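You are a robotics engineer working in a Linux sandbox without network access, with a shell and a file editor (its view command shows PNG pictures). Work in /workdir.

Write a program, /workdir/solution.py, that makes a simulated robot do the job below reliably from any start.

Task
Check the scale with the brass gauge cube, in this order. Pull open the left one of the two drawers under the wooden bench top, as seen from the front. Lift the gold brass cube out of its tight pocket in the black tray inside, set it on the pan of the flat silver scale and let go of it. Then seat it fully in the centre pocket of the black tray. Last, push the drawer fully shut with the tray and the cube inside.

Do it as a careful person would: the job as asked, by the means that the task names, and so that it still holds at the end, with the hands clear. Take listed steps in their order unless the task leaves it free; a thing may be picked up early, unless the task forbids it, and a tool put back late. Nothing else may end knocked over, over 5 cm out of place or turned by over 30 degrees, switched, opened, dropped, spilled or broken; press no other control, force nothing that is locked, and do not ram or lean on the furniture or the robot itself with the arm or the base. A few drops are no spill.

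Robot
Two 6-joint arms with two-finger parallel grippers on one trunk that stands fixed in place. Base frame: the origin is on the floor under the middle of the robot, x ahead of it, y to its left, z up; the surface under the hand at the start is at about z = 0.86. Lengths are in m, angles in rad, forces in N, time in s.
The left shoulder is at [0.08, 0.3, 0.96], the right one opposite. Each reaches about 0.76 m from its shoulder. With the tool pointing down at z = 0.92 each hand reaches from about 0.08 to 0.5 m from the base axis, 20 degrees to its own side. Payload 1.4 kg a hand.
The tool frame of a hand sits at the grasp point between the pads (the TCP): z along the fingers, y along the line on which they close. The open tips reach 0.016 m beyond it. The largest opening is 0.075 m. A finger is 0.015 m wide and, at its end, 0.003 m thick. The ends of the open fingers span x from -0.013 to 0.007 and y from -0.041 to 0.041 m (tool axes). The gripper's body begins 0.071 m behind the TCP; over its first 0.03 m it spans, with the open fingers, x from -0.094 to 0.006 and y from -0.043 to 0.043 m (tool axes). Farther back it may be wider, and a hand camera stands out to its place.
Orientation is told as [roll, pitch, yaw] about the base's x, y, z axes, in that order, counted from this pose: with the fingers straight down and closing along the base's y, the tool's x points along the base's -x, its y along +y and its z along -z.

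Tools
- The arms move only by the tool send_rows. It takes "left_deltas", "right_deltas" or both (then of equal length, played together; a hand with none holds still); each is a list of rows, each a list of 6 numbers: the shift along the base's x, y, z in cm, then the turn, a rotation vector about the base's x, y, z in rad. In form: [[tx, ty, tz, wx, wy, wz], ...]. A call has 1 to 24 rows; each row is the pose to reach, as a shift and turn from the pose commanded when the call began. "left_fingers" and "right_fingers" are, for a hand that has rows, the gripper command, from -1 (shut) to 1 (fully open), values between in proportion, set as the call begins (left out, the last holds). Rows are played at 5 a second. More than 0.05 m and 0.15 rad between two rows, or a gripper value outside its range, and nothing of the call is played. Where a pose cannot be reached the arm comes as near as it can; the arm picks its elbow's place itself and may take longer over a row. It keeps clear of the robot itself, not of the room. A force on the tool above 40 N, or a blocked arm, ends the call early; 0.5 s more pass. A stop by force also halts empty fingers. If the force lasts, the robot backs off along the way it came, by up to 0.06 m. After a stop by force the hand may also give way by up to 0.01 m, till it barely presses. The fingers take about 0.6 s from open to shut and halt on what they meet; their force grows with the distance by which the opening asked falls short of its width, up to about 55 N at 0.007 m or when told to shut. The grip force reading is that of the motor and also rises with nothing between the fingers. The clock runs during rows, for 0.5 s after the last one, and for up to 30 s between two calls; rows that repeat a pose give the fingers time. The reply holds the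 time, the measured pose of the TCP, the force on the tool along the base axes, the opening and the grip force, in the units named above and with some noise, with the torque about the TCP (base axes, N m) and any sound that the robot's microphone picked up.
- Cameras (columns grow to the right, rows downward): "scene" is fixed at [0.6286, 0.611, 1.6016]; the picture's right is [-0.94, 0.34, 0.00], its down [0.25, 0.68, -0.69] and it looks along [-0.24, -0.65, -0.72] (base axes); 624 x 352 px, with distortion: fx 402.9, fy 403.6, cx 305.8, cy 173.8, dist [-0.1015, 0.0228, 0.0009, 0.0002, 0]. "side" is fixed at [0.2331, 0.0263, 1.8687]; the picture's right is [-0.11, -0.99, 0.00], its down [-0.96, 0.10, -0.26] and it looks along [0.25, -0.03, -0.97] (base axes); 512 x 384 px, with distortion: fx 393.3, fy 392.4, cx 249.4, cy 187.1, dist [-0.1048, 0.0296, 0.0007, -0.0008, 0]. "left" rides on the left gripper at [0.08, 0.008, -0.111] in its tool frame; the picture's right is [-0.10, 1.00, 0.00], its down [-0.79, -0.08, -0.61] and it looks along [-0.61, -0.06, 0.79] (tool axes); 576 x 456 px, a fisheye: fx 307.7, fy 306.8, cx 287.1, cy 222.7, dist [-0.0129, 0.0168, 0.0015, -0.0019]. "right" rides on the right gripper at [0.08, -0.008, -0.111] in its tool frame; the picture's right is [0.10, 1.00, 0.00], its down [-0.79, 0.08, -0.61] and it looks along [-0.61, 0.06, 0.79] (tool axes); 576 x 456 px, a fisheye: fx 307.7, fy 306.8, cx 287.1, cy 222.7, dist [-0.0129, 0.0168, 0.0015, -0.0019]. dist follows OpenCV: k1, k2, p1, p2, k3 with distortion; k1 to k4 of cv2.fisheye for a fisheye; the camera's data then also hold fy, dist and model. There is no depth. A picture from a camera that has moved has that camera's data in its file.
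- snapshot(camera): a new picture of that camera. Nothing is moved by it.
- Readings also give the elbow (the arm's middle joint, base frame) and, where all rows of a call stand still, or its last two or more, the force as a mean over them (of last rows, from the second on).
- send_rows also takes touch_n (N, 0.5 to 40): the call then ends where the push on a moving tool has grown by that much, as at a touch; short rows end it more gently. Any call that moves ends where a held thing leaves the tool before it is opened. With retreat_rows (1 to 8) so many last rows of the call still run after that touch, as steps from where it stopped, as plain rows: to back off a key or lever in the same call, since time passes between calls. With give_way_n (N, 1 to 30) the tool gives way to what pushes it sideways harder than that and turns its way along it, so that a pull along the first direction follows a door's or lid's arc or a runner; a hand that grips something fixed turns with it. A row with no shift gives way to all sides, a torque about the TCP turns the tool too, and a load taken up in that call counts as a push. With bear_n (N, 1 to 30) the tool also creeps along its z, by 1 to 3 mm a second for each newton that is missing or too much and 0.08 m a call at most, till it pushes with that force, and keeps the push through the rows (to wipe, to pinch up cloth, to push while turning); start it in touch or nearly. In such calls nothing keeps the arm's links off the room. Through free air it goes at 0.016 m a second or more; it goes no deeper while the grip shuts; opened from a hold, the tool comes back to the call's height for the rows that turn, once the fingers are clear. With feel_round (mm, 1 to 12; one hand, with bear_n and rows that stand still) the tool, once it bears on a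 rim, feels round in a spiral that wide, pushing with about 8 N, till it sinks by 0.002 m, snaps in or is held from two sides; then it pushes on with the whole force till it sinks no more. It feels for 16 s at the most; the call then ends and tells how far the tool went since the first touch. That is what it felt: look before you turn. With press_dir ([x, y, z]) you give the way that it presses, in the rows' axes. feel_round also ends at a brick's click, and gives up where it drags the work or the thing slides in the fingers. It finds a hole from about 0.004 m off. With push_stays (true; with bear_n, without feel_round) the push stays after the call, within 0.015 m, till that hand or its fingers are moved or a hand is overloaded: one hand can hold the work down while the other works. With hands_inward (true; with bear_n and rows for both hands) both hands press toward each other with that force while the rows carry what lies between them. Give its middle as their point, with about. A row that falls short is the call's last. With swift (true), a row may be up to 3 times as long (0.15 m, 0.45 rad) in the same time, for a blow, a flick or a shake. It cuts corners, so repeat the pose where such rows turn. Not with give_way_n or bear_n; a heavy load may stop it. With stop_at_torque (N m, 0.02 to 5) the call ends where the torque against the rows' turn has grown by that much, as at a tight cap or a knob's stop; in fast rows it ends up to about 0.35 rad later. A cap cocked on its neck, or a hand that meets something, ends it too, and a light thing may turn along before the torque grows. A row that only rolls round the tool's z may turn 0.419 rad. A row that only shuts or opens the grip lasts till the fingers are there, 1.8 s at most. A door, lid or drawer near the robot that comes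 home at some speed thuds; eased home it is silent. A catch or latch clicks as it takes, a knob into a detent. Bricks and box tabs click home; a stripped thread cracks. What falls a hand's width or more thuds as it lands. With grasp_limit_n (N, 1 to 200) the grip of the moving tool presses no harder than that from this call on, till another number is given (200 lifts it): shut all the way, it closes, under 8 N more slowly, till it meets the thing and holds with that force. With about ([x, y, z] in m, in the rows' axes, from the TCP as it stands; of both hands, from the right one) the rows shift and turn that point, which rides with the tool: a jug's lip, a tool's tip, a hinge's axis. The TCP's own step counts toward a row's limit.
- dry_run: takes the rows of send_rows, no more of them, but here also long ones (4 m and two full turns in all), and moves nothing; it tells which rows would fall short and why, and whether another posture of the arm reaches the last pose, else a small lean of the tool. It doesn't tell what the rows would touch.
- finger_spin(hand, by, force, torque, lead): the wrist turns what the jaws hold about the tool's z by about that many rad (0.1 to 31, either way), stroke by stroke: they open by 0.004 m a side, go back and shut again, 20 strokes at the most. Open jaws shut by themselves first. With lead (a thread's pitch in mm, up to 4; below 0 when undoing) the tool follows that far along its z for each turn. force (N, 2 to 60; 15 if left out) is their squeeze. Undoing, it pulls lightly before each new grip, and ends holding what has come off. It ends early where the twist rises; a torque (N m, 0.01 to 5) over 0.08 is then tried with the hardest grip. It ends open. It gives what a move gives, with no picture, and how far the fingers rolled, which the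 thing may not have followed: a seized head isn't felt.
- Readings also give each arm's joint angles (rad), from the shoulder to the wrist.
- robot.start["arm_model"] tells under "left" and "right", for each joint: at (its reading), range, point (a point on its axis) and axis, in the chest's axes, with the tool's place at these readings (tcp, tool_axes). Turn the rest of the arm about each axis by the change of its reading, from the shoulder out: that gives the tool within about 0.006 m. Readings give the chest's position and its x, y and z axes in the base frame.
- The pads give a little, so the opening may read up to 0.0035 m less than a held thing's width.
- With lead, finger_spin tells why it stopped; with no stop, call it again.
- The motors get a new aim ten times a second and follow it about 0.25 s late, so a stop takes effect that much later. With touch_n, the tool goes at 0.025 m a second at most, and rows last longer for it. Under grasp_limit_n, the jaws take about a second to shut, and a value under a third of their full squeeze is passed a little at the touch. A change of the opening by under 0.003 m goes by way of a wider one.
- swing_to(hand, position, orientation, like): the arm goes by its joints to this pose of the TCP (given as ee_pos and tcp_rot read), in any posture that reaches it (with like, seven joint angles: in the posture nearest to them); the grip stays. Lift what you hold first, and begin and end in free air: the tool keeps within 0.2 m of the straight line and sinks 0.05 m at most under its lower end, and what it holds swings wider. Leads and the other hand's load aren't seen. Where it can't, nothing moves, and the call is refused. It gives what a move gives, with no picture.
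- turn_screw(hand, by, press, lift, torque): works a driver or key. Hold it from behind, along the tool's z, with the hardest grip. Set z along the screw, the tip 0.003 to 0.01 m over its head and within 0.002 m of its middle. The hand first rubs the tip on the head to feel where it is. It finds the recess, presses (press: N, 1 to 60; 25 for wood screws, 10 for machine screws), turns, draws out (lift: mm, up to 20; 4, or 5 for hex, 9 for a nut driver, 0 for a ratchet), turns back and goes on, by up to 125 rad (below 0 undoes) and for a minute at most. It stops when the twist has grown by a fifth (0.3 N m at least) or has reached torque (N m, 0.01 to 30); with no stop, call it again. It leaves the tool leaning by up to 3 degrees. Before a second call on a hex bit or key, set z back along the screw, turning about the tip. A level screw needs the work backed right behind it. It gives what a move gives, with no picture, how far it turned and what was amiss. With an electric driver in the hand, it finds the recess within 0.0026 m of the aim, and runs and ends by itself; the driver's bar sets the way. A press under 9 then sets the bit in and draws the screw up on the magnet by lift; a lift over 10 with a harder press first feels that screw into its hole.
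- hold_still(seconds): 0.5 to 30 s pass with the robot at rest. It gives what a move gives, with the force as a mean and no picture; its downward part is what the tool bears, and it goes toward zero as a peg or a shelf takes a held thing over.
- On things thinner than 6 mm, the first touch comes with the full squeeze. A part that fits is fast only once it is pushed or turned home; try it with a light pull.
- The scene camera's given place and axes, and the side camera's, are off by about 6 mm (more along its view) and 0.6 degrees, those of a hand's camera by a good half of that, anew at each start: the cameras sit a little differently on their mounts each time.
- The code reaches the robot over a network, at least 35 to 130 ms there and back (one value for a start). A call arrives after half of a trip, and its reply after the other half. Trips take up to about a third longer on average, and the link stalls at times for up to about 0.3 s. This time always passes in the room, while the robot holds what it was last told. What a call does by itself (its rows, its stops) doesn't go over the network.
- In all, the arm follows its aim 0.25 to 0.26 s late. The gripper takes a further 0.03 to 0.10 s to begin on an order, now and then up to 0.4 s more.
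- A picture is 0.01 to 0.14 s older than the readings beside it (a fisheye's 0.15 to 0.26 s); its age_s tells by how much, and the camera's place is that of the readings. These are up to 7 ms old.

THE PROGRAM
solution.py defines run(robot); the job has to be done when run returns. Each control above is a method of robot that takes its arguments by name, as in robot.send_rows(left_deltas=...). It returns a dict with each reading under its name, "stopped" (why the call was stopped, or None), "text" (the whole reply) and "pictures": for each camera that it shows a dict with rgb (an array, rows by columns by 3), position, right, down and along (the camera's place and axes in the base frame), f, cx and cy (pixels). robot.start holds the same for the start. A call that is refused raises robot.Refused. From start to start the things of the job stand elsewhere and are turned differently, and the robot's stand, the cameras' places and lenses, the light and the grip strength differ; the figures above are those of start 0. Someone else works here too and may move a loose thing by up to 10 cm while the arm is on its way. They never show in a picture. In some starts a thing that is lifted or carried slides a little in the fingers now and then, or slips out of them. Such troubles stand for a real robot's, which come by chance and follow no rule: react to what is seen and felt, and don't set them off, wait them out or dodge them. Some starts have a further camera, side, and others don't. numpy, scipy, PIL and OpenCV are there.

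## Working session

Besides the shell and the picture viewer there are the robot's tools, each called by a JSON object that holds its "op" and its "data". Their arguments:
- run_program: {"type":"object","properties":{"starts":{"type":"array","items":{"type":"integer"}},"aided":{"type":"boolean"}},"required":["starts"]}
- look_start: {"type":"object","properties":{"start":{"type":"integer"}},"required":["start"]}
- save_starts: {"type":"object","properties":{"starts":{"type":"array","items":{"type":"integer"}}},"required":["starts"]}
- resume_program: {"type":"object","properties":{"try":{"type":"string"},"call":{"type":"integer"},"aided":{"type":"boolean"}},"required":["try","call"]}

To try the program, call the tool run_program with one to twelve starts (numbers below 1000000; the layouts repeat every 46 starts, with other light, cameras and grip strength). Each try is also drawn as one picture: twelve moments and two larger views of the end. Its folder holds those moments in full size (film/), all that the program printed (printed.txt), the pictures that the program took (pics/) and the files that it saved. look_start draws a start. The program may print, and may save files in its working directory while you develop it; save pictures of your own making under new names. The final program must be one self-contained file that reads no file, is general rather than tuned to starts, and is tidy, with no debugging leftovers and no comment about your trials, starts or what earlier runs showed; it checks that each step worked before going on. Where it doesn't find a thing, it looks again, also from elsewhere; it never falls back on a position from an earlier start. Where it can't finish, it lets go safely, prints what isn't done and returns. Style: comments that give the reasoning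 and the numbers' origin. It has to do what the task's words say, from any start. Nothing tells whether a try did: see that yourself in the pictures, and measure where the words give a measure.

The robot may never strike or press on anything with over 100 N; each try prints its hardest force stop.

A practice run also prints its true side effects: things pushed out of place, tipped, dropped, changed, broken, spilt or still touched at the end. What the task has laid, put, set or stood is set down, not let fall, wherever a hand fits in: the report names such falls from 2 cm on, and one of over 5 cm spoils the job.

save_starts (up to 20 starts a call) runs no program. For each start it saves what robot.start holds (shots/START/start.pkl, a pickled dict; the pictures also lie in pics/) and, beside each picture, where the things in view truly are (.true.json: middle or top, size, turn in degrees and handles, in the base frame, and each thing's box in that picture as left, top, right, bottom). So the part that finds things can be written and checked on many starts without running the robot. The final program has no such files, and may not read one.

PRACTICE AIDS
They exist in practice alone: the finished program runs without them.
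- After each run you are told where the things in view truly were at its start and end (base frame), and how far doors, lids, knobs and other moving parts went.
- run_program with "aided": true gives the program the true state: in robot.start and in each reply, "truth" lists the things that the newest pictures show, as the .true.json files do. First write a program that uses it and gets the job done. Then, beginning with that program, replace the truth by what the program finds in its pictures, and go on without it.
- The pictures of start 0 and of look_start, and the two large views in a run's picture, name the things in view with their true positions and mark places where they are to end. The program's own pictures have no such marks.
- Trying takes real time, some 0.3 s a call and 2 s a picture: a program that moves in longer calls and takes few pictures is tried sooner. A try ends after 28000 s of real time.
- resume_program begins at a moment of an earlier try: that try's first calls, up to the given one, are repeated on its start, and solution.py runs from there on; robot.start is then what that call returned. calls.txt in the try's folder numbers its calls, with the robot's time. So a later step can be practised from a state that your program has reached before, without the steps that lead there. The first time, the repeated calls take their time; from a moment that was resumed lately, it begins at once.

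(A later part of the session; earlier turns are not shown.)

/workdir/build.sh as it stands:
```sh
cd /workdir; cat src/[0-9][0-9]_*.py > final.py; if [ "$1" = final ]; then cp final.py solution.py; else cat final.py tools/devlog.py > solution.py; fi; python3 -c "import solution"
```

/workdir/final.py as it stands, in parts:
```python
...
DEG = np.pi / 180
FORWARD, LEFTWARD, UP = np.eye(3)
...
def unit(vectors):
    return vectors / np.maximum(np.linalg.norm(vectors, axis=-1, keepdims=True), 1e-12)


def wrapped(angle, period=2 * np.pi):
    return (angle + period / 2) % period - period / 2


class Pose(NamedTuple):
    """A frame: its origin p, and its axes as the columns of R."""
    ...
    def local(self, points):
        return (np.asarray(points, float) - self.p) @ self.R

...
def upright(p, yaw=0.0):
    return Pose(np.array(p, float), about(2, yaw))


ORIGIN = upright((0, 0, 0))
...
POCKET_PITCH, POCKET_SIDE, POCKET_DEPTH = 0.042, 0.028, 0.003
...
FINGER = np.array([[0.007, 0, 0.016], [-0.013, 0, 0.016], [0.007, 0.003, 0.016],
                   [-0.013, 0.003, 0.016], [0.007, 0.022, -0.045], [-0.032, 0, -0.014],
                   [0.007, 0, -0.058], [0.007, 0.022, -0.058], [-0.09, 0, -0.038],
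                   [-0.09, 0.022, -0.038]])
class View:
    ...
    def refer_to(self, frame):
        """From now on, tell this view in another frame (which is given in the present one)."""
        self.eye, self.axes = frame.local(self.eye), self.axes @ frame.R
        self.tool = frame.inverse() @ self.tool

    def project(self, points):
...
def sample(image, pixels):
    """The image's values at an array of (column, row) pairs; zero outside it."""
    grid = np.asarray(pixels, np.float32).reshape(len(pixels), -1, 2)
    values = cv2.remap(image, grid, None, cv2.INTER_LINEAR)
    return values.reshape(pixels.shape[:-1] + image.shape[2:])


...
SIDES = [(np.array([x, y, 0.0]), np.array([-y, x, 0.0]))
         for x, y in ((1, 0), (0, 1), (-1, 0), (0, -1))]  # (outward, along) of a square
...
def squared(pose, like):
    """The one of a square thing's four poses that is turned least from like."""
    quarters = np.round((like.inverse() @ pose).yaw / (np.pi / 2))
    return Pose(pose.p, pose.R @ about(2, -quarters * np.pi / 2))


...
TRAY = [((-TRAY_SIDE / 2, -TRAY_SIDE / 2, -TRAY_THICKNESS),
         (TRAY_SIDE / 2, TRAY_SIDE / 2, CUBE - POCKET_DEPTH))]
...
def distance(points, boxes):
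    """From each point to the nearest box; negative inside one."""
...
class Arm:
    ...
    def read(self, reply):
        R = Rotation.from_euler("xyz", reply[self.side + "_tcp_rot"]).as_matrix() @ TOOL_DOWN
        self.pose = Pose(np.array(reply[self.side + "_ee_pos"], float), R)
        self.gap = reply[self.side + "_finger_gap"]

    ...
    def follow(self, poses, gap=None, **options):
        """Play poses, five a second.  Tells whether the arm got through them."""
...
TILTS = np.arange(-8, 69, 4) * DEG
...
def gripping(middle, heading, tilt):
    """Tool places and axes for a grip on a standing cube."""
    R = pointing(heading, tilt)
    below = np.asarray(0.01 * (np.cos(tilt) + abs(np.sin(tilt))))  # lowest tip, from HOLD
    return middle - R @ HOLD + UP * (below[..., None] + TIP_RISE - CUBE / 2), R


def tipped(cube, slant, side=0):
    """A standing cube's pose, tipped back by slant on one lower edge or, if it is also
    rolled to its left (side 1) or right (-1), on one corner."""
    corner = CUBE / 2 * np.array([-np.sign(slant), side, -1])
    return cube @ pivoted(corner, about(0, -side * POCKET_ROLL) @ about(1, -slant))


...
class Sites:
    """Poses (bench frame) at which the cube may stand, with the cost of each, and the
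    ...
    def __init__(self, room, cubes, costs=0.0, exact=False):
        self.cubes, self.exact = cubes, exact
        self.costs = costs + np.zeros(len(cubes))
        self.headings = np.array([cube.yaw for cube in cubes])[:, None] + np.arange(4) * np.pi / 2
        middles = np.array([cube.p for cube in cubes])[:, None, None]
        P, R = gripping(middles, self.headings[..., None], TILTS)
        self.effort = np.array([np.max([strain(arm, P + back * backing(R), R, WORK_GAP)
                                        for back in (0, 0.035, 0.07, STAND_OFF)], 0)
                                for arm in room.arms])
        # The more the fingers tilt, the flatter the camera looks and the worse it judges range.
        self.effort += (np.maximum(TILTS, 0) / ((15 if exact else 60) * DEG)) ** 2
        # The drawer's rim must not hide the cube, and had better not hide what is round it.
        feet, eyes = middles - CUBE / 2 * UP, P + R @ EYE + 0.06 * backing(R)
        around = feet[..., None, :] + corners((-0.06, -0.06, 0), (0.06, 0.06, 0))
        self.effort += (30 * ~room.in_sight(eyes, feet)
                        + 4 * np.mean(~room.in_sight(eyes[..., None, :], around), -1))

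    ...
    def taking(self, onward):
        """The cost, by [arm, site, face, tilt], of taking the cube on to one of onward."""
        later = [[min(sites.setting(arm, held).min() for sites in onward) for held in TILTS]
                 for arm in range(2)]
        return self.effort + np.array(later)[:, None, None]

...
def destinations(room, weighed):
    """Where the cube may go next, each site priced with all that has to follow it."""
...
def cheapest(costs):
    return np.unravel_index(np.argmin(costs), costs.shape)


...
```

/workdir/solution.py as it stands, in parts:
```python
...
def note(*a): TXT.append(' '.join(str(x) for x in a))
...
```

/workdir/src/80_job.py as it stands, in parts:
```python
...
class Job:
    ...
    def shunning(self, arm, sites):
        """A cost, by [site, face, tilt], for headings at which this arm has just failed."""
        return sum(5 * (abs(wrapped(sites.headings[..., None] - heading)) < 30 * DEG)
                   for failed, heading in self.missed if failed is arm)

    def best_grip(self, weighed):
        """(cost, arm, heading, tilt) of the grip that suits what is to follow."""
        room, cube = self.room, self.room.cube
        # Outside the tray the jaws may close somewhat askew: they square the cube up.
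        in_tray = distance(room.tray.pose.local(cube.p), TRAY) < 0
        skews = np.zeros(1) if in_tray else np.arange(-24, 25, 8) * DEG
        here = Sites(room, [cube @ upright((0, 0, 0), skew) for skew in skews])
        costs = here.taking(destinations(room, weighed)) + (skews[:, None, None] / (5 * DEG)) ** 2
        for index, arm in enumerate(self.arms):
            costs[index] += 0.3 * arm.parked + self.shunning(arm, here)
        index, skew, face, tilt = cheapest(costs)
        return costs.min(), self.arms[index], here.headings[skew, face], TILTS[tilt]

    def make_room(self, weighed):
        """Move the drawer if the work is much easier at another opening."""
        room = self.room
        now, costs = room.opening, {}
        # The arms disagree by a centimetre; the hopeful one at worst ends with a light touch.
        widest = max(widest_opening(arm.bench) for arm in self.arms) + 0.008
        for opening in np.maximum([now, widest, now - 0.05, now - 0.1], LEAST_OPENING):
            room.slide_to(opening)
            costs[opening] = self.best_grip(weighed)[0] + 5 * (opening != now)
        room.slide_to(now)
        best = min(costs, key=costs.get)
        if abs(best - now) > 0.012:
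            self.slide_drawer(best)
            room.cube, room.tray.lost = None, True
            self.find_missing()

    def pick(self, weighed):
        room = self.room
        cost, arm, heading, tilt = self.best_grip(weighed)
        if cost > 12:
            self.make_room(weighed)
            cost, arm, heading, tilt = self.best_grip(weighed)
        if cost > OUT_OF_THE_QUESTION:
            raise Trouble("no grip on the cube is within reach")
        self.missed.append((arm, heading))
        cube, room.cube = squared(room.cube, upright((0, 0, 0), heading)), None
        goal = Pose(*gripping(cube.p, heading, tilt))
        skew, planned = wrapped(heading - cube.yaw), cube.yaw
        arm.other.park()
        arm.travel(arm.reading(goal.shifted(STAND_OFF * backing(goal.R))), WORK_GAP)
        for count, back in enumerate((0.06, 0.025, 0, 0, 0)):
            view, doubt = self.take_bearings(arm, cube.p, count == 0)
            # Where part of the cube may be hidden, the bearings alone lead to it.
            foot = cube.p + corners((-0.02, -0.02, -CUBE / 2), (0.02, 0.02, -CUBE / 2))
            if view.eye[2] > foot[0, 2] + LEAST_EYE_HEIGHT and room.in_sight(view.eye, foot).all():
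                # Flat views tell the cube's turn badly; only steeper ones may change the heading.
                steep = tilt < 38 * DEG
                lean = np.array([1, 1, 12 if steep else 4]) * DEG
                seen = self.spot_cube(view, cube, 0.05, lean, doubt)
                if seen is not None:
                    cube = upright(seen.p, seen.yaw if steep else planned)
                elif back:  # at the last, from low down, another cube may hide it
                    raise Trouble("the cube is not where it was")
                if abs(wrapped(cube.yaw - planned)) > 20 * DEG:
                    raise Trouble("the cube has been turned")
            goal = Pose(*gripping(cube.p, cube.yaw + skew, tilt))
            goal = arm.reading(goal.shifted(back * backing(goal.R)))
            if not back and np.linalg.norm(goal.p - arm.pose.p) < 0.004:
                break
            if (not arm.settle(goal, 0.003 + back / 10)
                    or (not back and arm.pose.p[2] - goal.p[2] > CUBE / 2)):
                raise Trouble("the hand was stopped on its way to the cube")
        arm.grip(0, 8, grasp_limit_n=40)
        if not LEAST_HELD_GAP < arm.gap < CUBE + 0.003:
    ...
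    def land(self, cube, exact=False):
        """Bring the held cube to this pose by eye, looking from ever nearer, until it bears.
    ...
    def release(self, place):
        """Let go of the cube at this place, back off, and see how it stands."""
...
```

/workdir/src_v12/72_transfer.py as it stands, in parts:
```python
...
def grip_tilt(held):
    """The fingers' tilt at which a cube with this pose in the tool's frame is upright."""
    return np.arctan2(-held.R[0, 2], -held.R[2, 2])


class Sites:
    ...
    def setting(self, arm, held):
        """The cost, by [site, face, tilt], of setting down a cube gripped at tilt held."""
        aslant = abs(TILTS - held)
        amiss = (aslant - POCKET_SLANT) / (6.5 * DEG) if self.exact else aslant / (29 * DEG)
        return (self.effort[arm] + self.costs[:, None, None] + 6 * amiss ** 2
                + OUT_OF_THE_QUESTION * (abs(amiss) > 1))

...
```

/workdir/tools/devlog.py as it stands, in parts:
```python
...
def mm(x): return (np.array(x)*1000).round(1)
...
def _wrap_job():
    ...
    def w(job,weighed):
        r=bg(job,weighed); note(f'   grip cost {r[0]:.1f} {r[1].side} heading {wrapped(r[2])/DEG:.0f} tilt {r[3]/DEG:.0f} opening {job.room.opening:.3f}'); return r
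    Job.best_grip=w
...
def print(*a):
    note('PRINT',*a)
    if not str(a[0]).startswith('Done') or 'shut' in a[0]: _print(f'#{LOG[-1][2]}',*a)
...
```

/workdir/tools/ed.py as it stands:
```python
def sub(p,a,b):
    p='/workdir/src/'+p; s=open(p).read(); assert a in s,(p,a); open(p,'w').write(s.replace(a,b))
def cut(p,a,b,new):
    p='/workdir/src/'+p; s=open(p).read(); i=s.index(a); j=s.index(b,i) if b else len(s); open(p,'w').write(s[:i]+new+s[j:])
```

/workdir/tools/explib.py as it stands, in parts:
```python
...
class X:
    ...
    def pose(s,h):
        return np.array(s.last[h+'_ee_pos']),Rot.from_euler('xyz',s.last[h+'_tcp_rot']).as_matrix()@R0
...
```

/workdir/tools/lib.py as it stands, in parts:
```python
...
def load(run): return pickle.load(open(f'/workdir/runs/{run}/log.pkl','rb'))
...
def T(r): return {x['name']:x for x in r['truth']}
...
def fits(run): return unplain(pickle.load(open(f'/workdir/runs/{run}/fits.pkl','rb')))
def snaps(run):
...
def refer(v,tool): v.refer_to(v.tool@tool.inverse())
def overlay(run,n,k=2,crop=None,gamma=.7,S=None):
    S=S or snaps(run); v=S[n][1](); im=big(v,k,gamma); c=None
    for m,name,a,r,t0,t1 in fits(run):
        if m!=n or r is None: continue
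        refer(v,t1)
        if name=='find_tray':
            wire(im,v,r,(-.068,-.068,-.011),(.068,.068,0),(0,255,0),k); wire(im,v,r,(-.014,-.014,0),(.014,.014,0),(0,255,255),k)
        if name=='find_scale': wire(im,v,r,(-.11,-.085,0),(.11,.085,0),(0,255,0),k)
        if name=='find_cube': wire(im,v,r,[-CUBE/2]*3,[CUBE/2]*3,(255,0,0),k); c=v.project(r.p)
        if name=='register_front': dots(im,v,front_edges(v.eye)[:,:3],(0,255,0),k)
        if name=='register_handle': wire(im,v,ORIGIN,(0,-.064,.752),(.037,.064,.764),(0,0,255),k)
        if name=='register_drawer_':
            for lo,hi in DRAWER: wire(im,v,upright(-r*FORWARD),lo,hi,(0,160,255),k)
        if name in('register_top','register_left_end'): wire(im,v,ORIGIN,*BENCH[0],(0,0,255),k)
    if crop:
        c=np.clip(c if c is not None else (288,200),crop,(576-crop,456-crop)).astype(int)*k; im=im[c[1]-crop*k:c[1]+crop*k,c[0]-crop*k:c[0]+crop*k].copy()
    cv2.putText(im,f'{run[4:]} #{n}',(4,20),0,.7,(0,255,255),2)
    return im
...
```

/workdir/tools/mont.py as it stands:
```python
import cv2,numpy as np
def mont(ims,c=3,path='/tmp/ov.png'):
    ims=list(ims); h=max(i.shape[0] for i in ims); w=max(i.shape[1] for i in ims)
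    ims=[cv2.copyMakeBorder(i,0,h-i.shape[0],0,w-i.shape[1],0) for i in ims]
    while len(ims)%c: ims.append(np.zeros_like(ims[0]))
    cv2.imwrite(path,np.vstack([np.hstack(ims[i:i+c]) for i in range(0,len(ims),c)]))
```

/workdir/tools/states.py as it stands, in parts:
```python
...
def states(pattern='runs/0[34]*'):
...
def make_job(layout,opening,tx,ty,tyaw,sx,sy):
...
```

```bash
cd /workdir && cat > tools/oc.py <<'EOF'
# track the other cubes relative to the tray
import sys
exec(open('/workdir/tools/lib.py').read())
run=sys.argv[1]; last={}; tray=None
for x in load(run):
    r=x[-1]; t=T(r) if 'truth' in r else {}
    if 'black sample tray middle centre pocket' in t: tray=t['black sample tray middle centre pocket']
    if tray is None or not r.get('pictures'): continue
    F=upright(tray['top'],(tray['yaw']+90)*DEG)
    for n,c in t.items():
        if 'cube' in n and 'brass' not in n:
            p=F.local(c['centre'])*1000; y=c['yaw']-tray['yaw']
            if n not in last or np.linalg.norm(p-last[n][0])>4 or abs(y-last[n][1])>8: print(x[2],x[0],n,p.round(),round(y),c.get('tilt')); last[n]=(p,y)
EOF
python3 tools/oc.py 050_start1025; sed -n '/^#176 /,/^#250 /p' runs/050_start1025/log.txt | cut -c1-200 | grep -v "settle<"
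```

```text
18 survey<find_missing steel cube [-42.  42.  12.] 0 0
18 survey<find_missing plastic cube [42. 42. 12.] 0 0
18 survey<find_missing blue cube tray [314. 216. 150.] 0 0
201 survey<find_missing blue cube tray [320. 201. 150.] -2 0
217 pick plastic cube [42. 45. 87.] 3 0
219 take_bearings<land<seat plastic cube [ 22. -26. 117.] -90 21
221 take_bearings<land<seat plastic cube [  0. -28.  55.] -90 21
224 take_bearings<land<seat plastic cube [ -3. -21.  38.] -89 22
229 take_bearings<seat<set_down plastic cube [ -5. -22.  20.] -90 20
233 take_bearings<land<seat plastic cube [-14.  21. 125.] 89 15
236 take_bearings<land<seat plastic cube [ 1. 17. 61.] 89 19
238 take_bearings<land<seat plastic cube [ 5. 21. 39.] 89 19
244 take_bearings<seat<set_down plastic cube [10. 25. 19.] 89 19
247 take_bearings<land<set_down plastic cube [  9. 158. 127.] 51 5
249 take_bearings<land<set_down plastic cube [ 14. 164.  60.] 51 6
251 take_bearings<land<set_down plastic cube [ 17. 168.  32.] 51 5
260 take_bearings<release<set_down plastic cube [ 23. 172.   4.] 53 0
310 take_bearings<release<set_down plastic cube [ 41. 167.   4.] 50 0
310 take_bearings<release<set_down blue cube tray [338. 185. 150.] -4 0
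#176 t=265.2 r lift<pick n=2 d=[2.  1.5 6.9] p=[0.5475, 0.0473, 0.7371] F=[8.2, 7.8, -4.8] gap=0.0244/36.5  
#177 t=266.2 r lift<pick n=2 d=[1.6 1.3 5.9] p=[0.5479, 0.0473, 0.7392] F=[0.6, 0.3, -4.3] gap=0.0244/36.3  
#178 t=267.5 r pick n=3 d=[ 0.  0. 20.] p=[0.5497, 0.0481, 0.7591] F=[5.3, 4.7, -5.7] gap=0.0244/36.6  
#179 t=269.1 r withdraw<pick n=5 d=[-13.   -3.7  42.9] p=[0.5422, 0.0454, 0.8091] F=[5.0, 4.2, -2.3] gap=0.0244/36.4  
#180 snap right pick TRUE cube rel [ 60. 161.  80.] yaw 18.0 tilt 1
   in hand [ 7.5 -0.5 14.3] tilt 32.4 change [-0.3  1.  -0. ] [ 0.  -4.2  0. ] 
#181 t=275.0 r travel<land<seat n=14 d=[ -72.  -173.2   33.3] p=[0.4737, -0.1216, 0.8552] F=[-0.1, 0.4, -0.2] gap=0.0002/0.1 stopped in row 14 (right hand): the held thing left the tool; the commanded
PRINT Setback: the cube has slipped out of the fingers.
#182 t=278.1 r travel<face<survey n=12 d=[-80.7 -27.2  38.9] p=[0.395, -0.1482, 0.8917] F=[-1.1, -1.0, -0.2] gap=0.0746/0.0  
#183 snap right survey<find_missing TRUE cube rel [13. 51. 15.] yaw -1.0 tilt 90
   spot [15.7 52.2 12. ] yaw 7.3 lean [-0.3 -0.1]
   survey opening 0.416 true 0.4263 tray (array([-206.5, -150. ]), 2) scale [ 129.8 -185.9] ['err [-12.  -1.   4.] yaw 0.0 lean [-1.9  1.5  0.5]']
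   grip cost 0.2 right heading 9 tilt 16 opening 0.416
#184 t=283.3 r travel<pick n=4 d=[ 82.3  83.8 -45.8] p=[0.4772, -0.0667, 0.8517] F=[2.7, 1.4, 1.2] gap=0.0457/0.0  
#185 snap right take_bearings<pick TRUE cube rel [13. 51. 15.] yaw -1.0 tilt 90
   bearings drift [ 2.3 -2.1 -0.1] lean [-1.5  1.1  0.6]  
   spot [13.8 50.3 16.6] yaw 1.2 lean [-0.4  0.7]
#187 snap right take_bearings<pick TRUE cube rel [13. 51. 15.] yaw -1.0 tilt 90
   bearings drift [ 1.  -2.7 -1.3] lean [-1.6  0.9  0.5]  
   spot [14.  50.8 15.8] yaw 4.9 lean [ 0.2 -0.5]
#189 snap right take_bearings<pick TRUE cube rel [13. 51. 15.] yaw -1.0 tilt 90
   bearings drift [ 0.2 -0.1  1. ] lean [-1.7  1.4  0.4]  
   spot [15.1 50.9 13.6] yaw 4.7 lean [-0.9 -0.2]
#191 snap right take_bearings<pick TRUE cube rel [13. 51. 15.] yaw -1.0 tilt 90
   bearings drift [-0.7  0.3 -0.1] lean [-1.4  0.9  0.6]  
   spot [14.8 50.9 14.3] yaw 4.3 lean [-0.8 -0.2]
#192 t=297.0 r grip<pick n=8 d=[0. 0. 0.] p=[0.494, -0.0702, 0.7398] F=[-5.3, -2.5, 1.8] gap=0.0246/35.7  
#193 t=298.0 r lift<pick n=2 d=[3.2 1.7 7.7] p=[0.4931, -0.0696, 0.7406] F=[0.9, -0.6, -2.2] gap=0.0246/35.9  
#194 t=299.0 r lift<pick n=2 d=[2.8 1.5 7. ] p=[0.4936, -0.0702, 0.7409] F=[-0.5, -0.6, -2.1] gap=0.0246/35.7  
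#195 t=300.1 r lift<pick n=2 d=[2.6 1.4 6.7] p=[0.4941, -0.0693, 0.7426] F=[5.3, 3.2, -2.4] gap=0.0246/36.0  
#196 t=301.2 r lift<pick n=2 d=[2.2 1.2 5.9] p=[0.4964, -0.0687, 0.7477] F=[2.9, 1.0, -4.1] gap=0.0246/36.1  
#197 t=303.3 r pick n=3 d=[ 0.  0. 20.] p=[0.5015, -0.0653, 0.7742] F=[-4.6, -3.2, -0.3] gap=0.0/45.8 stopped in row 3 (right hand): the held thing left the tool; the commanded pose is now the measure
PRINT Setback: the cube has slipped out of the fingers.
#198 t=305.1 r grip<get_clear n=4 d=[0. 0. 0.] p=[0.502, -0.0658, 0.7744] F=[3.1, 2.1, 0.8] gap=0.0465/0.1  
#199 t=306.8 r withdraw<get_clear n=5 d=[-7.2 -0.5 49.5] p=[0.4918, -0.0703, 0.8144] F=[-6.2, -3.6, -2.2] gap=0.0465/0.0  
#200 t=308.1 r travel<face<survey n=3 d=[-58.7   0.3  69.4] p=[0.4372, -0.0652, 0.8884] F=[7.6, 4.5, 1.0] gap=0.0747/0.1  
#201 snap right survey<find_missing TRUE cube rel [17.6 45.4 15. ] yaw -1.0 tilt 90
   spot [19.6 43.5 11.6] yaw -2.2 lean [ 0.3 -0.4]
   survey opening 0.416 true 0.4263 tray (array([-195.6, -145.8]), 1) scale [ 129.8 -185.9] ['err [-2.  3.  4.] yaw 0.0 lean [-1.6  1.2  3.1]']
   grip cost 0.1 right heading -1 tilt 16 opening 0.416
#202 t=312.6 r travel<pick n=2 d=[ 46.   -5.2 -45.4] p=[0.4814, -0.0716, 0.8521] F=[-9.7, -4.2, -0.4] gap=0.0507/0.1  
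#203 snap right take_bearings<pick TRUE cube rel [17.6 45.4 15. ] yaw -1.0 tilt 90
   bearings drift [ 0.8 -0.2 -1.2] lean [-1.8  1.1  2.8]  
   spot [19.9 44.1 10.6] yaw -0.7 lean [ 0.7 -1.1]
#205 snap right take_bearings<pick TRUE cube rel [17.6 45.4 15. ] yaw -1.0 tilt 90
   bearings drift [-0.  -0.3  0.2] lean [-1.6  1.2  2.9]  
   spot [19.1 45.6 14. ] yaw 1.8 lean [ 0.4 -0.3]
#207 snap right take_bearings<pick TRUE cube rel [17.6 45.4 15. ] yaw -1.0 tilt 90
   bearings drift [0.1 0.2 0.1] lean [-1.5  1.2  2.8]  
   spot [18.9 46.  14.1] yaw 2.6 lean [-0.6 -0.1]
#209 snap right take_bearings<pick TRUE cube rel [17.6 45.4 15. ] yaw -1.0 tilt 90
   bearings drift [ 0.3  0.5 -0.5] lean [-1.9  1.2  2.7]  
   spot [18.5 45.9 14.9] yaw 2.4 lean [-0.9 -0. ]
#210 t=326.4 r grip<pick n=8 d=[0. 0. 0.] p=[0.4979, -0.0689, 0.7392] F=[1.3, 1.8, 0.9] gap=0.0245/36.5  
#211 t=327.4 r lift<pick n=2 d=[3.2 1.7 7.7] p=[0.4981, -0.0686, 0.7396] F=[3.2, 2.4, -0.9] gap=0.0245/36.1  
#212 t=328.4 r lift<pick n=2 d=[2.9 1.6 7.4] p=[0.4979, -0.0684, 0.74] F=[2.4, 1.8, -2.9] gap=0.0245/36.5  
#213 t=329.4 r lift<pick n=2 d=[2.7 1.4 7. ] p=[0.4988, -0.0685, 0.7432] F=[5.7, 3.4, -3.7] gap=0.0245/36.1  
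#214 t=330.4 r lift<pick n=2 d=[2.1 1.2 5.9] p=[0.4987, -0.0676, 0.7465] F=[-4.1, -1.8, -2.2] gap=0.0245/36.5  
#215 t=331.7 r pick n=3 d=[ 0.  0. 20.] p=[0.5006, -0.0677, 0.7661] F=[-1.2, 0.1, -4.2] gap=0.0245/36.5  
#216 t=333.3 r withdraw<pick n=5 d=[-6.1 -0.4 44.6] p=[0.4957, -0.0685, 0.8107] F=[-3.7, -3.2, -3.9] gap=0.0245/35.4  
#217 snap right pick TRUE cube rel [16.5 43.4 86. ] yaw -43.0 tilt 90
#218 t=338.6 r travel<land<seat n=14 d=[ -1.9 -53.   23. ] p=[0.4992, -0.1181, 0.848] F=[-13.6, -3.5, -2.2] gap=0.0245/35.9  
#219 snap right take_bearings<land<seat TRUE cube rel [-318.   37.  -39.] yaw 28.0 tilt 81
   bearings drift [-10.9  -0.3  -0. ] lean [-0.6  1.1  2.9]  held [-319.8   39.1  -38.5] yaw -0.5 lean [  9.4 -17.7]
#221 snap right take_bearings<land<seat TRUE cube rel [ 1.9 -3.1 62. ] yaw 31.0 tilt 79
   bearings drift [-0.1  0.8  1.3] lean [0.3 1.8 3.2]  held [ 1.3 -2.8 61.9] yaw -2.4 lean [ 10.3 -16.3]
#224 snap right take_bearings<land<seat TRUE cube rel [-1.9  3.1 46. ] yaw 29.0 tilt 79
   bearings drift [ 0.1 -1.1 -1. ] lean [0.6 2.1 3.3]  held [-2.5  3.6 46.1] yaw -1.6 lean [  9.8 -16.9]
#227 t=350.8 r press<land<seat n=6 d=[0. 0. 0.] p=[0.4733, -0.1139, 0.7504] F=[1.7, -0.1, 1.6] gap=0.0245/36.3  
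#228 t=351.6 r seat<set_down n=1 d=[0. 0. 4.] p=[0.4729, -0.1144, 0.7504] F=[-3.1, 0.1, 2.2] gap=0.0245/36.1  
#229 snap right take_bearings<seat<set_down TRUE cube rel [-2.9  2.1 27. ] yaw 31.0 tilt 78
   bearings drift [ 1.  -0.9 -0. ] lean [0.4 1.6 3.1]  held [-4.1  2.9 27.3] yaw -1.7 lean [ 11.  -17.5]
PRINT Setback: the cube's corner is not in the pocket.
#230 t=354.8 r withdraw<get_clear n=6 d=[ 5.8 -0.8 49.7] p=[0.4739, -0.1161, 0.7786] F=[-6.4, -1.6, -3.0] gap=0.0245/35.8  
#231 t=361.7 r travel<land<seat n=24 d=[-14.5  46.6  72.5] p=[0.4613, -0.066, 0.8552] F=[9.6, 5.6, -1.0] gap=0.0245/36.2  
#232 t=362.9 r travel<land<seat n=3 d=[  4.5 -48.5  -1. ] p=[0.4656, -0.1139, 0.8546] F=[7.1, 4.2, -1.6] gap=0.0245/36.0  
#233 snap right take_bearings<land<seat TRUE cube rel [-356.   33.  -33.] yaw 27.0 tilt 83
   bearings drift [9.4 5.  1. ] lean [-1.7  1.6  3.1]  held [-358.9   36.3  -33. ] yaw 0.0 lean [-8.1 11.8]
#236 snap right take_bearings<land<seat TRUE cube rel [-1.3 -8.  68. ] yaw 28.0 tilt 80
   bearings drift [-1.8  2.3 -0. ] lean [-1.7  1.3  3.2]  held [-0.7 -7.  67.5] yaw -1.6 lean [-10.1  15.1]
#238 snap right take_bearings<land<seat TRUE cube rel [ 3.9 -4.1 46. ] yaw 29.0 tilt 79
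   bearings drift [-0.3  0.3  0.2] lean [-1.6  1.3  3.2]  held [ 3.7 -3.  44.9] yaw -1.6 lean [-10.5  14.8]
#241 t=375.9 r press<land<seat n=6 d=[0. 0. 0.] p=[0.4863, -0.1065, 0.7495] F=[-3.8, -2.0, 3.9] gap=0.0245/36.4  
#242 t=377.7 r press<land<seat n=6 d=[0. 0. 0.] p=[0.4872, -0.1061, 0.7485] F=[-4.5, -2.8, 6.1] gap=0.0245/36.2  
#243 t=378.5 r seat<set_down n=1 d=[0. 0. 4.] p=[0.4874, -0.106, 0.7487] F=[-2.3, -3.2, 3.0] gap=0.0245/36.2  
#244 snap right take_bearings<seat<set_down TRUE cube rel [ 9.  -0.3 26. ] yaw 33.0 tilt 78
   bearings drift [ 0.1 -0.4 -0.6] lean [-1.9  1.3  3.1]  held [ 8.5  0.7 25. ] yaw -1.6 lean [-11.9  14.8]
PRINT Setback: the cube's corner is not in the pocket.
#245 t=381.3 r withdraw<get_clear n=5 d=[-4.9  1.3 49.7] p=[0.4741, -0.111, 0.7754] F=[1.8, 0.9, -3.5] gap=0.0245/36.2  
#246 t=385.9 r travel<land<set_down n=11 d=[ -5.7 134.3  62.6] p=[0.4701, 0.0253, 0.8498] F=[-3.2, -2.6, -1.4] gap=0.0245/36.1  
#247 snap right take_bearings<land<set_down TRUE cube rel [-354.  176.  -38.] yaw 30.0 tilt 89
   bearings drift [0. 0. 0.] lean [-1.9  1.3  3.1] LOW held [-349.9  177.2  -37.4] yaw -38.1 lean [-5.6 -4.3]
#249 snap right take_bearings<land<set_down TRUE cube rel [ -3.  144.2  58. ] yaw -28.0 tilt 91
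   bearings drift [0. 0. 0.] lean [-1.9  1.3  3.1] LOW held [ -0.6 143.8  58.2] yaw -39.1 lean [-4.6 -5.6]
```

```bash
cd /workdir && cat > tools/oc2.py <<'EOF'
import sys,os,re
exec(open('/workdir/tools/lib.py').read())
for d in sorted(sum([glob.glob('/workdir/runs/'+p+'_*') for p in sys.argv[1:]],[])):
    run=os.path.basename(d)
    if not os.path.exists(d+'/log.pkl'): continue
    first={}; last={}; tray=None; slips=[]; pend=False
    for x in load(run):
        r=x[-1]; t=T(r) if 'truth' in r else {}
        if 'left the tool' in str(r.get('stopped')): pend=x[0]
        if 'black sample tray middle centre pocket' in t: tray=t['black sample tray middle centre pocket']
        else: continue
        if not r.get('pictures'): continue
        F=upright(tray['top'],(tray['yaw']+90)*DEG)
        for n,c in t.items():
            if n.endswith('cube'):
                p=F.local(c['centre'])*1000; y=c['yaw']-tray['yaw']
                first.setdefault(n,(p,y)); last[n]=(p,y)
                if n=='brass cube' and pend and x[0].startswith('survey'): slips.append((pend[:18],p.round().astype(int).tolist())); pend=False
    print(run[:3],run[9:],' '.join(f"{n[:2]}{first[n][0][:2].round().astype(int).tolist()}"+(f"->{last[n][0].round().astype(int).tolist()}" if n!='brass cube' and np.linalg.norm(first[n][0]-last[n][0])>5 else '') for n in sorted(first)),slips or '')
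EOF
python3 tools/oc2.py 039 040 041 042 043 045 050 | tr -d "'"
```

```text
039 34 br[-42, -42] pl[42, 42] st[-42, 42] [(travel<land<set_do, [-21, 105, 4])]
039 35 br[-42, -42] pl[42, 42] st[-42, 42] [(travel<land<set_do, [-70, -228, 4])]
039 36 br[-42, -42] pl[42, 42] st[-42, 42] 
039 37 br[-42, -42] pl[42, 42] st[-42, 42] 
039 38 br[-42, -42] pl[42, 42] st[-42, 42] 
039 39 br[-42, -42] pl[42, 42] st[-42, 42] [(travel<land<set_do, [112, 97, 4])]
039 40 br[-42, -42] pl[42, 42] st[-42, 42] [(withdraw<pick, [-26, -108, 4])]
039 41 br[-42, -42] pl[42, 42] st[-42, 42] 
039 42 br[-42, -42] pl[42, 42] st[-42, 42] [(withdraw<pick, [-42, -43, 12])]
039 43 br[-42, -42] pl[42, 42] st[-42, 42] 
039 44 br[-42, -42] pl[42, 42] st[-42, 42] [(pick, [8, 0, 15])]
039 45 br[-42, -42] pl[42, 42] st[-42, 42] [(settle<land<set_do, [-26, -141, 4])]
040 37 br[-42, -42] pl[42, 42] st[-42, 42] 
040 38 br[-42, -42] pl[42, 42]->[59, 43, 15] st[-42, 42] 
040 39 br[-42, -42] pl[42, 42] st[-42, 42] [(withdraw<pick, [-43, -39, 14]), (withdraw<pick, [91, 58, 4]), (pick<once, [-52, 301, 4])]
040 44 br[-42, -42] pl[42, 42] st[-42, 42] [(pick<once, [-151, 41, 4]), (withdraw<pick<once, [-1, -4, 14]), (travel<land<seat, [-37, 0, 16])]
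041 37 br[-42, -42] pl[42, 42] st[-42, 42] 
041 38 br[-42, -42] pl[42, 42] st[-42, 42] 
041 39 br[-42, -42] pl[42, 42] st[-42, 42] [(travel<land<set_do, [232, 16, 175])]
041 44 br[-42, -42] pl[42, 42] st[-42, 42] 
042 17 br[-42, -42] pl[42, 42] st[-42, 42] 
042 2 br[-42, -42] pl[42, 42] st[-42, 42] 
042 35 br[-42, -41] pl[42, 43] st[-42, 42] [(withdraw<pick<once, [330, -113, 175])]
042 38 br[-42, -42] pl[42, 42] st[-42, 42] 
042 41 br[-42, -42] pl[42, 42] st[-42, 42] [(withdraw<pick, [-118, 92, 4])]
042 7 br[-42, -42] pl[42, 42] st[-42, 42] 
043 14 br[-42, -42] pl[42, 42] st[-42, 42] 
043 15 br[-42, -42] pl[42, 42] st[-42, 42] [(pick, [-40, -42, 14]), (pick, [191, -48, 175])]
043 16 br[-42, -42] pl[42, 42] st[-42, 42] [(pick, [173, 11, 175]), (withdraw<pick, [148, -47, 175])]
043 2 br[-42, -42] pl[42, 42] st[-42, 42] 
043 20 br[-42, -42] pl[42, 42] st[-42, 42] 
043 28 br[-42, -42] pl[42, 42] st[-42, 42] 
043 29 br[-42, -42] pl[42, 42] st[-42, 42] 
043 30 br[-42, -42] pl[42, 42] st[-42, 42] 
043 37 br[-42, -42] pl[42, 42] st[-42, 42] 
043 38 br[-42, -42] pl[42, 42] st[-42, 42] 
043 41 br[-42, -42] pl[42, 42] st[-42, 42] 
043 7 br[-42, -42] pl[42, 42] st[-42, 42] 
045 1015 br[-42, -42] pl[42, 42] st[-42, 42] 
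045 1018 br[-42, -42] pl[42, 42] st[-42, 42] 
045 1019 br[-42, -42] pl[42, 42] st[-42, 42] 
045 1021 br[-42, -42] pl[42, 42] st[-42, 42] 
045 1022 br[-42, -42] pl[42, 42] st[-42, 42] [(withdraw<pick, [63, -97, 4]), (travel<land<seat, [142, -178, 4]), (withdraw<pick, [74, -133, 4])]
050 1024 br[-42, -42] pl[42, 42] st[-42, 42] 
050 1025 br[-42, -42] pl[42, 42]->[41, 167, 4] st[-42, 42] [(withdraw<pick, [282, -70, 175]), (travel<land<seat, [13, 51, 15]), (pick, [18, 45, 15])]
050 1026 br[-42, -42] pl[42, 42] st[-42, 42] 
050 1027 br[-42, -42] pl[42, 42] st[-42, 42] 
050 1028 br[-42, -42] pl[42, 42] st[-42, 42] 
050 1029 br[-42, -42] pl[42, 42] st[-42, 42] 
050 1030 br[-42, -42] pl[42, 42] st[-42, 42] 
050 1031 br[-42, -42] pl[42, 42] st[-42, 42] 
050 1032 br[-42, -42] pl[42, 42] st[-42, 42] [(withdraw<pick, [245, -71, 175])]
050 1033 br[-42, -42] pl[42, 42] st[-42, 42] [(travel<land<set_do, [46, -172, 4])]
050 1034 br[-42, -42] pl[42, 42] st[-42, 42] 
050 1035 br[-42, -42] pl[42, 42] st[-42, 42] [(pick, [-42, -41, 14])]
```

```bash
cd /workdir && cat > /tmp/n1.py <<'EOF'
exec(open('/workdir/tools/lib.py').read())
import os
data=[]
for d in sorted(sum([glob.glob('/workdir/runs/'+p+'_*') for p in ('039','040','042','043','045','050')],[])):
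    run=os.path.basename(d)
    if not os.path.exists(d+'/log.pkl'): continue
    S=snaps(run); k=0
    for m,name,a,r,t0,t1 in fits(run):
        if name=='find_tray' and r is not None and m in S and S[m][0].startswith('survey'):
            t=T(S[m][2])
            if 'black sample tray middle centre pocket' not in t: continue
            v=S[m][1](); refer(v,t1); tr=t['black sample tray middle centre pocket']; F=upright(tr['top'],(tr['yaw']+90)*DEG)
            v.refer_to(squared(r,ORIGIN))
            cubes={n:F.local(c['centre']) for n,c in t.items() if n.endswith(' cube')}
            g=np.arange(.09,-.09,-.001); P=np.stack(np.broadcast_arrays(g[:,None],g,0.01),-1); px=v.project(P)
            data.append((run,m,v.eye,sample(v.rgb,px),sample(v.light,px),sample(v.free,px),cubes))
pickle.dump(data,open('/tmp/nb.pkl','wb')); print(len(data))
ims=[]
for run,m,eye,rgb,l,f,c in data[::2][:50]:
    im=(np.clip(rgb[...,::-1]/255,0,1)**.6*255).astype('uint8').copy(); cv2.putText(im,f'{run[9:]} {m} el{np.arcsin(unit(eye)[2])/DEG:.0f}',(2,12),0,.45,(0,255,255),1); ims.append(im)
mont(ims,10,'/tmp/ov.png')
EOF
time python3 /tmp/n1.py
```

```text
109
real	0m10.518s
user	0m8.462s
sys	0m1.738s
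```

View /tmp/ov.png

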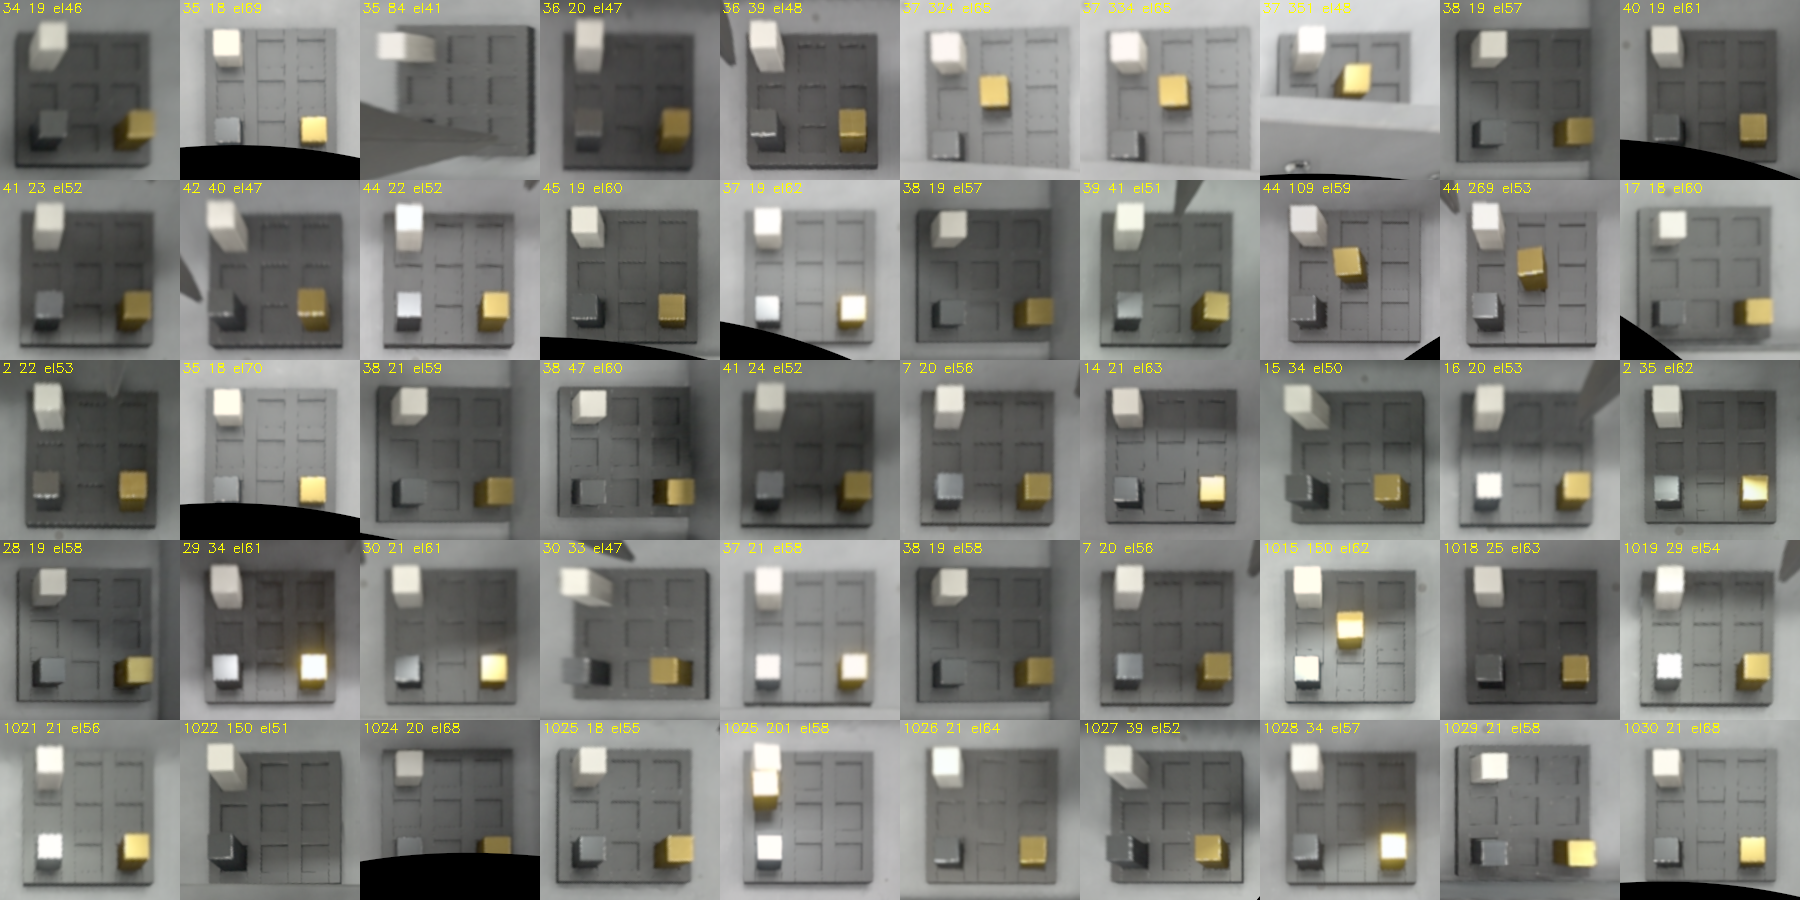

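```bash
cd /workdir && cat > /tmp/e2.py <<'EOF'
exec(open('/workdir/tools/ed.py').read())
sub('72_transfer.py','''def tipped(cube, slant, side=0):''','''def crowding(tray, cube, P, R):
    """What it costs that the fingers, closing on the cube from these tool poses, come near the
    tray's corner pockets.  The other cubes are kept there, and must not be taken along."""
    spots = POCKET_PITCH * np.array([a + b for a, b in SIDES]) + UP * (CUBE / 2 - POCKET_DEPTH)
    others = [(spot - CUBE / 2, spot + CUBE / 2) for spot in spots
              if abs(spot - tray.local(cube.p)).max() > 0.7 * CUBE]
    rims = np.linspace(FINGER[[1, 2]], FINGER[[5, 4]], 7).reshape(-1, 3)
    swept = np.vstack([(rims + [0, gap / 2, 0]) * [1, side, 1]
                       for gap in (CUBE, WORK_GAP) for side in (1, -1)])
    points = tray.local(P[..., None, :] + swept @ np.swapaxes(R, -1, -2))
    return (np.maximum(0.008 - distance(points, others).min(-1), 0) / 0.002) ** 2


def tipped(cube, slant, side=0):''')
sub('72_transfer.py','''        P, R = gripping(middles, self.headings[..., None], TILTS)
''','''        P, R = self.tools = gripping(middles, self.headings[..., None], TILTS)
''')
cut('80_job.py','    def best_grip(self, weighed):','    def make_room','''    def best_grip(self, weighed):
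        """(cost, arm, the cube's pose as aimed at, tilt) of the grip that suits what is to follow.
        That pose has its x along the heading."""
        room, cube = self.room, self.room.cube
        # In the tray the jaws may close off the cube's middle, to keep off a neighbour.
        # Elsewhere they may close somewhat askew: they square the cube up.
        if distance(room.tray.pose.local(cube.p), TRAY) < 0:
            changes = [ORIGIN] + [upright(0.008 * out) for out, _ in SIDES]
        else:
            changes = [upright((0, 0, 0), skew) for skew in np.arange(-24, 25, 8) * DEG]
        here = Sites(room, [cube @ change for change in changes])
        amiss = np.array([[[(change.yaw / (5 * DEG)) ** 2 + (change.p @ out / 0.008) ** 2
                            + (change.p @ along / 0.001) ** 2] for out, along in SIDES]
                          for change in changes])
        costs = (here.taking(destinations(room, weighed)) + amiss
                 + crowding(room.tray.pose, cube, *here.tools))
        for index, arm in enumerate(self.arms):
            costs[index] += 0.3 * arm.parked + self.shunning(arm, here)
        index, site, face, tilt = cheapest(costs)
        return (costs.min(), self.arms[index],
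                upright(here.cubes[site].p, here.headings[site, face]), TILTS[tilt])

''')
sub('80_job.py','cost, arm, heading, tilt = self.best_grip(weighed)','cost, arm, aim, tilt = self.best_grip(weighed)')
sub('80_job.py','''        self.missed.append((arm, heading))
        cube, room.cube = squared(room.cube, upright((0, 0, 0), heading)), None
        goal = Pose(*gripping(cube.p, heading, tilt))
        skew, planned = wrapped(heading - cube.yaw), cube.yaw
''','''        self.missed.append((arm, aim.yaw))
        cube, room.cube = squared(room.cube, aim), None
        goal = Pose(*gripping(aim.p, aim.yaw, tilt))
        shift, skew, planned = aim.p - cube.p, wrapped(aim.yaw - cube.yaw), cube.yaw
''')
sub('80_job.py','goal = Pose(*gripping(cube.p, cube.yaw + skew, tilt))','goal = Pose(*gripping(cube.p + shift, cube.yaw + skew, tilt))')
s=open('/workdir/tools/devlog.py').read()
s=s.replace("heading {wrapped(r[2])/DEG:.0f} tilt","heading {r[2].yaw/DEG:.0f} shift {mm(r[2].p-job.room.cube.p)[:2]} tilt")
open('/workdir/tools/devlog.py','w').write(s)
EOF
python3 /tmp/e2.py && sh build.sh && awk 'length>100' final.py; cat > /tmp/n2.py <<'EOF'
exec(open('/workdir/tools/states.py').read())
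S=pickle.load(open('/tmp/states.pkl','rb'))
for name,lay,st in S[::12]:
    job=make_job(lay,*st); room=job.room; print(name)
    for rel,yaw in (((-42,-42,9.5),0),((0,0,9.5),0),((17,45,12.5),2),((42,16,12.5),5),((-15,20,12.5),30),((0,42,12.5),0),((42,82,1.5),10),((20,20,12.5),45)):
        room.cube=room.tray.pose@upright(np.array(rel)/1000,yaw*DEG); t=time.time()
        c,arm,aim,tilt=job.best_grip(True)
        P,R=gripping(aim.p,aim.yaw,tilt)
        print('  ',rel,yaw,f'cost {c:.1f} {arm.side} heading {aim.yaw/DEG:.0f} tilt {tilt/DEG:.0f} shift',((aim.p-room.cube.p)*1000).round(),'crowd',crowding(room.tray.pose,room.cube,P,R).round(1),f'{time.time()-t:.1f}s')
EOF
python3 /tmp/n2.py
```

```text
038_start13
   (-42, -42, 9.5) 0 cost 0.4 right heading 90 tilt 12 shift [0. 0. 0.] crowd 0.0 0.5s
   (0, 0, 9.5) 0 cost 0.4 right heading 90 tilt 16 shift [0. 0. 0.] crowd 0.0 0.5s
   (17, 45, 12.5) 2 cost 2.3 right heading 2 tilt 16 shift [-8. -0.  0.] crowd 1.0 0.5s
   (42, 16, 12.5) 5 cost 1.6 right heading -85 tilt -8 shift [ 1. -8.  0.] crowd 0.0 0.5s
   (-15, 20, 12.5) 30 cost 0.4 right heading -60 tilt 16 shift [0. 0. 0.] crowd 0.0 0.5s
   (0, 42, 12.5) 0 cost 0.4 right heading 0 tilt 16 shift [0. 0. 0.] crowd 0.0 0.5s
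   (42, 82, 1.5) 10 cost 1.5 right heading 100 tilt 28 shift [0. 0. 0.] crowd 0.0 0.5s
   (20, 20, 12.5) 45 cost 0.4 right heading 45 tilt 16 shift [0. 0. 0.] crowd 0.0 0.6s
039_start38
   (-42, -42, 9.5) 0 cost 9.4 left heading -91 tilt 52 shift [0. 8. 0.] crowd 0.0 0.7s
   (0, 0, 9.5) 0 cost 4.3 right heading 89 tilt 8 shift [0. 0. 0.] crowd 0.0 0.6s
   (17, 45, 12.5) 2 cost 7.4 right heading 1 tilt 8 shift [-8. -0.  0.] crowd 2.8 0.6s
   (42, 16, 12.5) 5 cost 5.8 left heading -86 tilt 44 shift [0. 0. 0.] crowd 0.2 0.6s
   (-15, 20, 12.5) 30 cost 4.9 right heading -61 tilt 20 shift [0. 0. 0.] crowd 0.0 0.6s
   (0, 42, 12.5) 0 cost 4.0 right heading -1 tilt -4 shift [0. 0. 0.] crowd 0.0 0.6s
   (42, 82, 1.5) 10 cost 2.3 right heading 99 tilt 8 shift [0. 0. 0.] crowd 0.0 0.6s
   (20, 20, 12.5) 45 cost 2.4 right heading 44 tilt 12 shift [0. 0. 0.] crowd 0.0 0.5s
041_start37
   (-42, -42, 9.5) 0 cost 0.6 right heading 3 tilt -8 shift [0. 0. 0.] crowd 0.0 0.5s
   (0, 0, 9.5) 0 cost 0.4 right heading 93 tilt 16 shift [0. 0. 0.] crowd 0.0 0.6s
   (17, 45, 12.5) 2 cost 7.0 left heading 5 tilt 0 shift [-8. -1.  0.] crowd 4.5 0.6s
   (42, 16, 12.5) 5 cost 1.5 left heading -82 tilt 20 shift [ 1. -8.  0.] crowd 0.0 0.6s
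   (-15, 20, 12.5) 30 cost 0.7 right heading -57 tilt -8 shift [0. 0. 0.] crowd 0.1 0.6s
   (0, 42, 12.5) 0 cost 1.4 left heading 3 tilt 0 shift [0. 0. 0.] crowd 0.0 0.5s
   (42, 82, 1.5) 10 cost 0.5 right heading 103 tilt 20 shift [0. 0. 0.] crowd 0.0 0.5s
   (20, 20, 12.5) 45 cost 0.4 right heading 48 tilt 16 shift [0. 0. 0.] crowd 0.0 0.6s
043_start16
   (-42, -42, 9.5) 0 cost 5.7 left heading -1 tilt 16 shift [0. 0. 0.] crowd 0.0 0.7s
   (0, 0, 9.5) 0 cost 6.1 left heading -1 tilt 48 shift [0. 0. 0.] crowd 0.0 0.7s
   (17, 45, 12.5) 2 cost 7.3 left heading 1 tilt 48 shift [-8. -0.  0.] crowd 0.2 0.7s
   (42, 16, 12.5) 5 cost 41.1 left heading 4 tilt 48 shift [-8. -1.  0.] crowd 30.3 0.5s
   (-15, 20, 12.5) 30 cost 6.1 left heading -61 tilt 48 shift [0. 0. 0.] crowd 0.0 0.6s
   (0, 42, 12.5) 0 cost 6.1 left heading -1 tilt 48 shift [0. 0. 0.] crowd 0.0 0.5s
   (42, 82, 1.5) 10 cost 37.9 left heading 1 tilt 52 shift [0. 0. 0.] crowd 24.3 0.6s
   (20, 20, 12.5) 45 cost 9.9 right heading 44 tilt 52 shift [-6. -6.  0.] crowd 0.0 0.5s
045_start1019
   (-42, -42, 9.5) 0 cost 1.0 left heading 0 tilt 12 shift [0. 0. 0.] crowd 0.0 0.4s
   (0, 0, 9.5) 0 cost 1.0 left heading 0 tilt 12 shift [0. 0. 0.] crowd 0.0 0.4s
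   (17, 45, 12.5) 2 cost 2.7 left heading 2 tilt 28 shift [-8. -0.  0.] crowd 0.5 0.4s
   (42, 16, 12.5) 5 cost 22.2 left heading 5 tilt 32 shift [-8. -1.  0.] crowd 17.6 0.4s
   (-15, 20, 12.5) 30 cost 1.0 left heading -60 tilt 12 shift [0. 0. 0.] crowd 0.0 0.4s
   (0, 42, 12.5) 0 cost 1.0 left heading 0 tilt 12 shift [0. 0. 0.] crowd 0.0 0.4s
   (42, 82, 1.5) 10 cost 10.7 left heading -72 tilt 40 shift [0. 0. 0.] crowd 0.0 0.4s
   (20, 20, 12.5) 45 cost 2.7 left heading 45 tilt 32 shift [0. 0. 0.] crowd 0.0 0.5s
```

```bash
cd /workdir && cat > /tmp/e3.py <<'EOF'
exec(open('/workdir/tools/ed.py').read())
sub('80_job.py','(change.p @ out / 0.008) ** 2','(change.p @ out / 0.004) ** 2')
sub('72_transfer.py','.min(-1), 0) / 0.002) ** 2','.min(-1), 0) / 0.0015) ** 2')
EOF
python3 /tmp/e3.py && cat > tools/scen_nb.py <<'EOF'

# ---- practice scenario: on the way back, first stand the cube against a neighbour ----
_sd=Job.set_down; DONE=[]
def _set_down(job,weighed):
    room,arm=job.room,job.holder
    if weighed and not DONE:
        spots=[(14.5,43,0),(43,14.5,1),(-14.5,42,0),(-42,14.5,1)]
        sites=Sites(room,[squared(room.tray.pose,ORIGIN)@upright((x/1000,y/1000,CUBE/2)) for x,y,_ in spots])
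        cost=sites.setting(job.arms.index(arm),grip_tilt(job.held))+(abs(TILTS-grip_tilt(job.held))/(8*DEG))**2
        for i,(x,y,k) in enumerate(spots):
            cost[i,[1-k,3-k]]+=1e4
            cost[i]+=crowding(room.tray.pose,sites.cubes[i],sites.tools[0][i],sites.tools[1][i])/3
        site,face,tilt=cheapest(cost); note('SCEN cost',cost.min(),spots[site],face,TILTS[tilt]/DEG)
        if cost.min()<40:
            place=upright(sites.cubes[site].p,sites.headings[site,face])
            job.land(tipped(place,TILTS[tilt]-grip_tilt(job.held))); job.release(place); DONE.append(1); print('SCEN placed',spots[site]); return
    _sd(job,weighed)
Job.set_down=_set_down
EOF
sh build.sh && cat tools/scen_nb.py >> solution.py && python3 -c "import solution"
```

```text
(no output)
```

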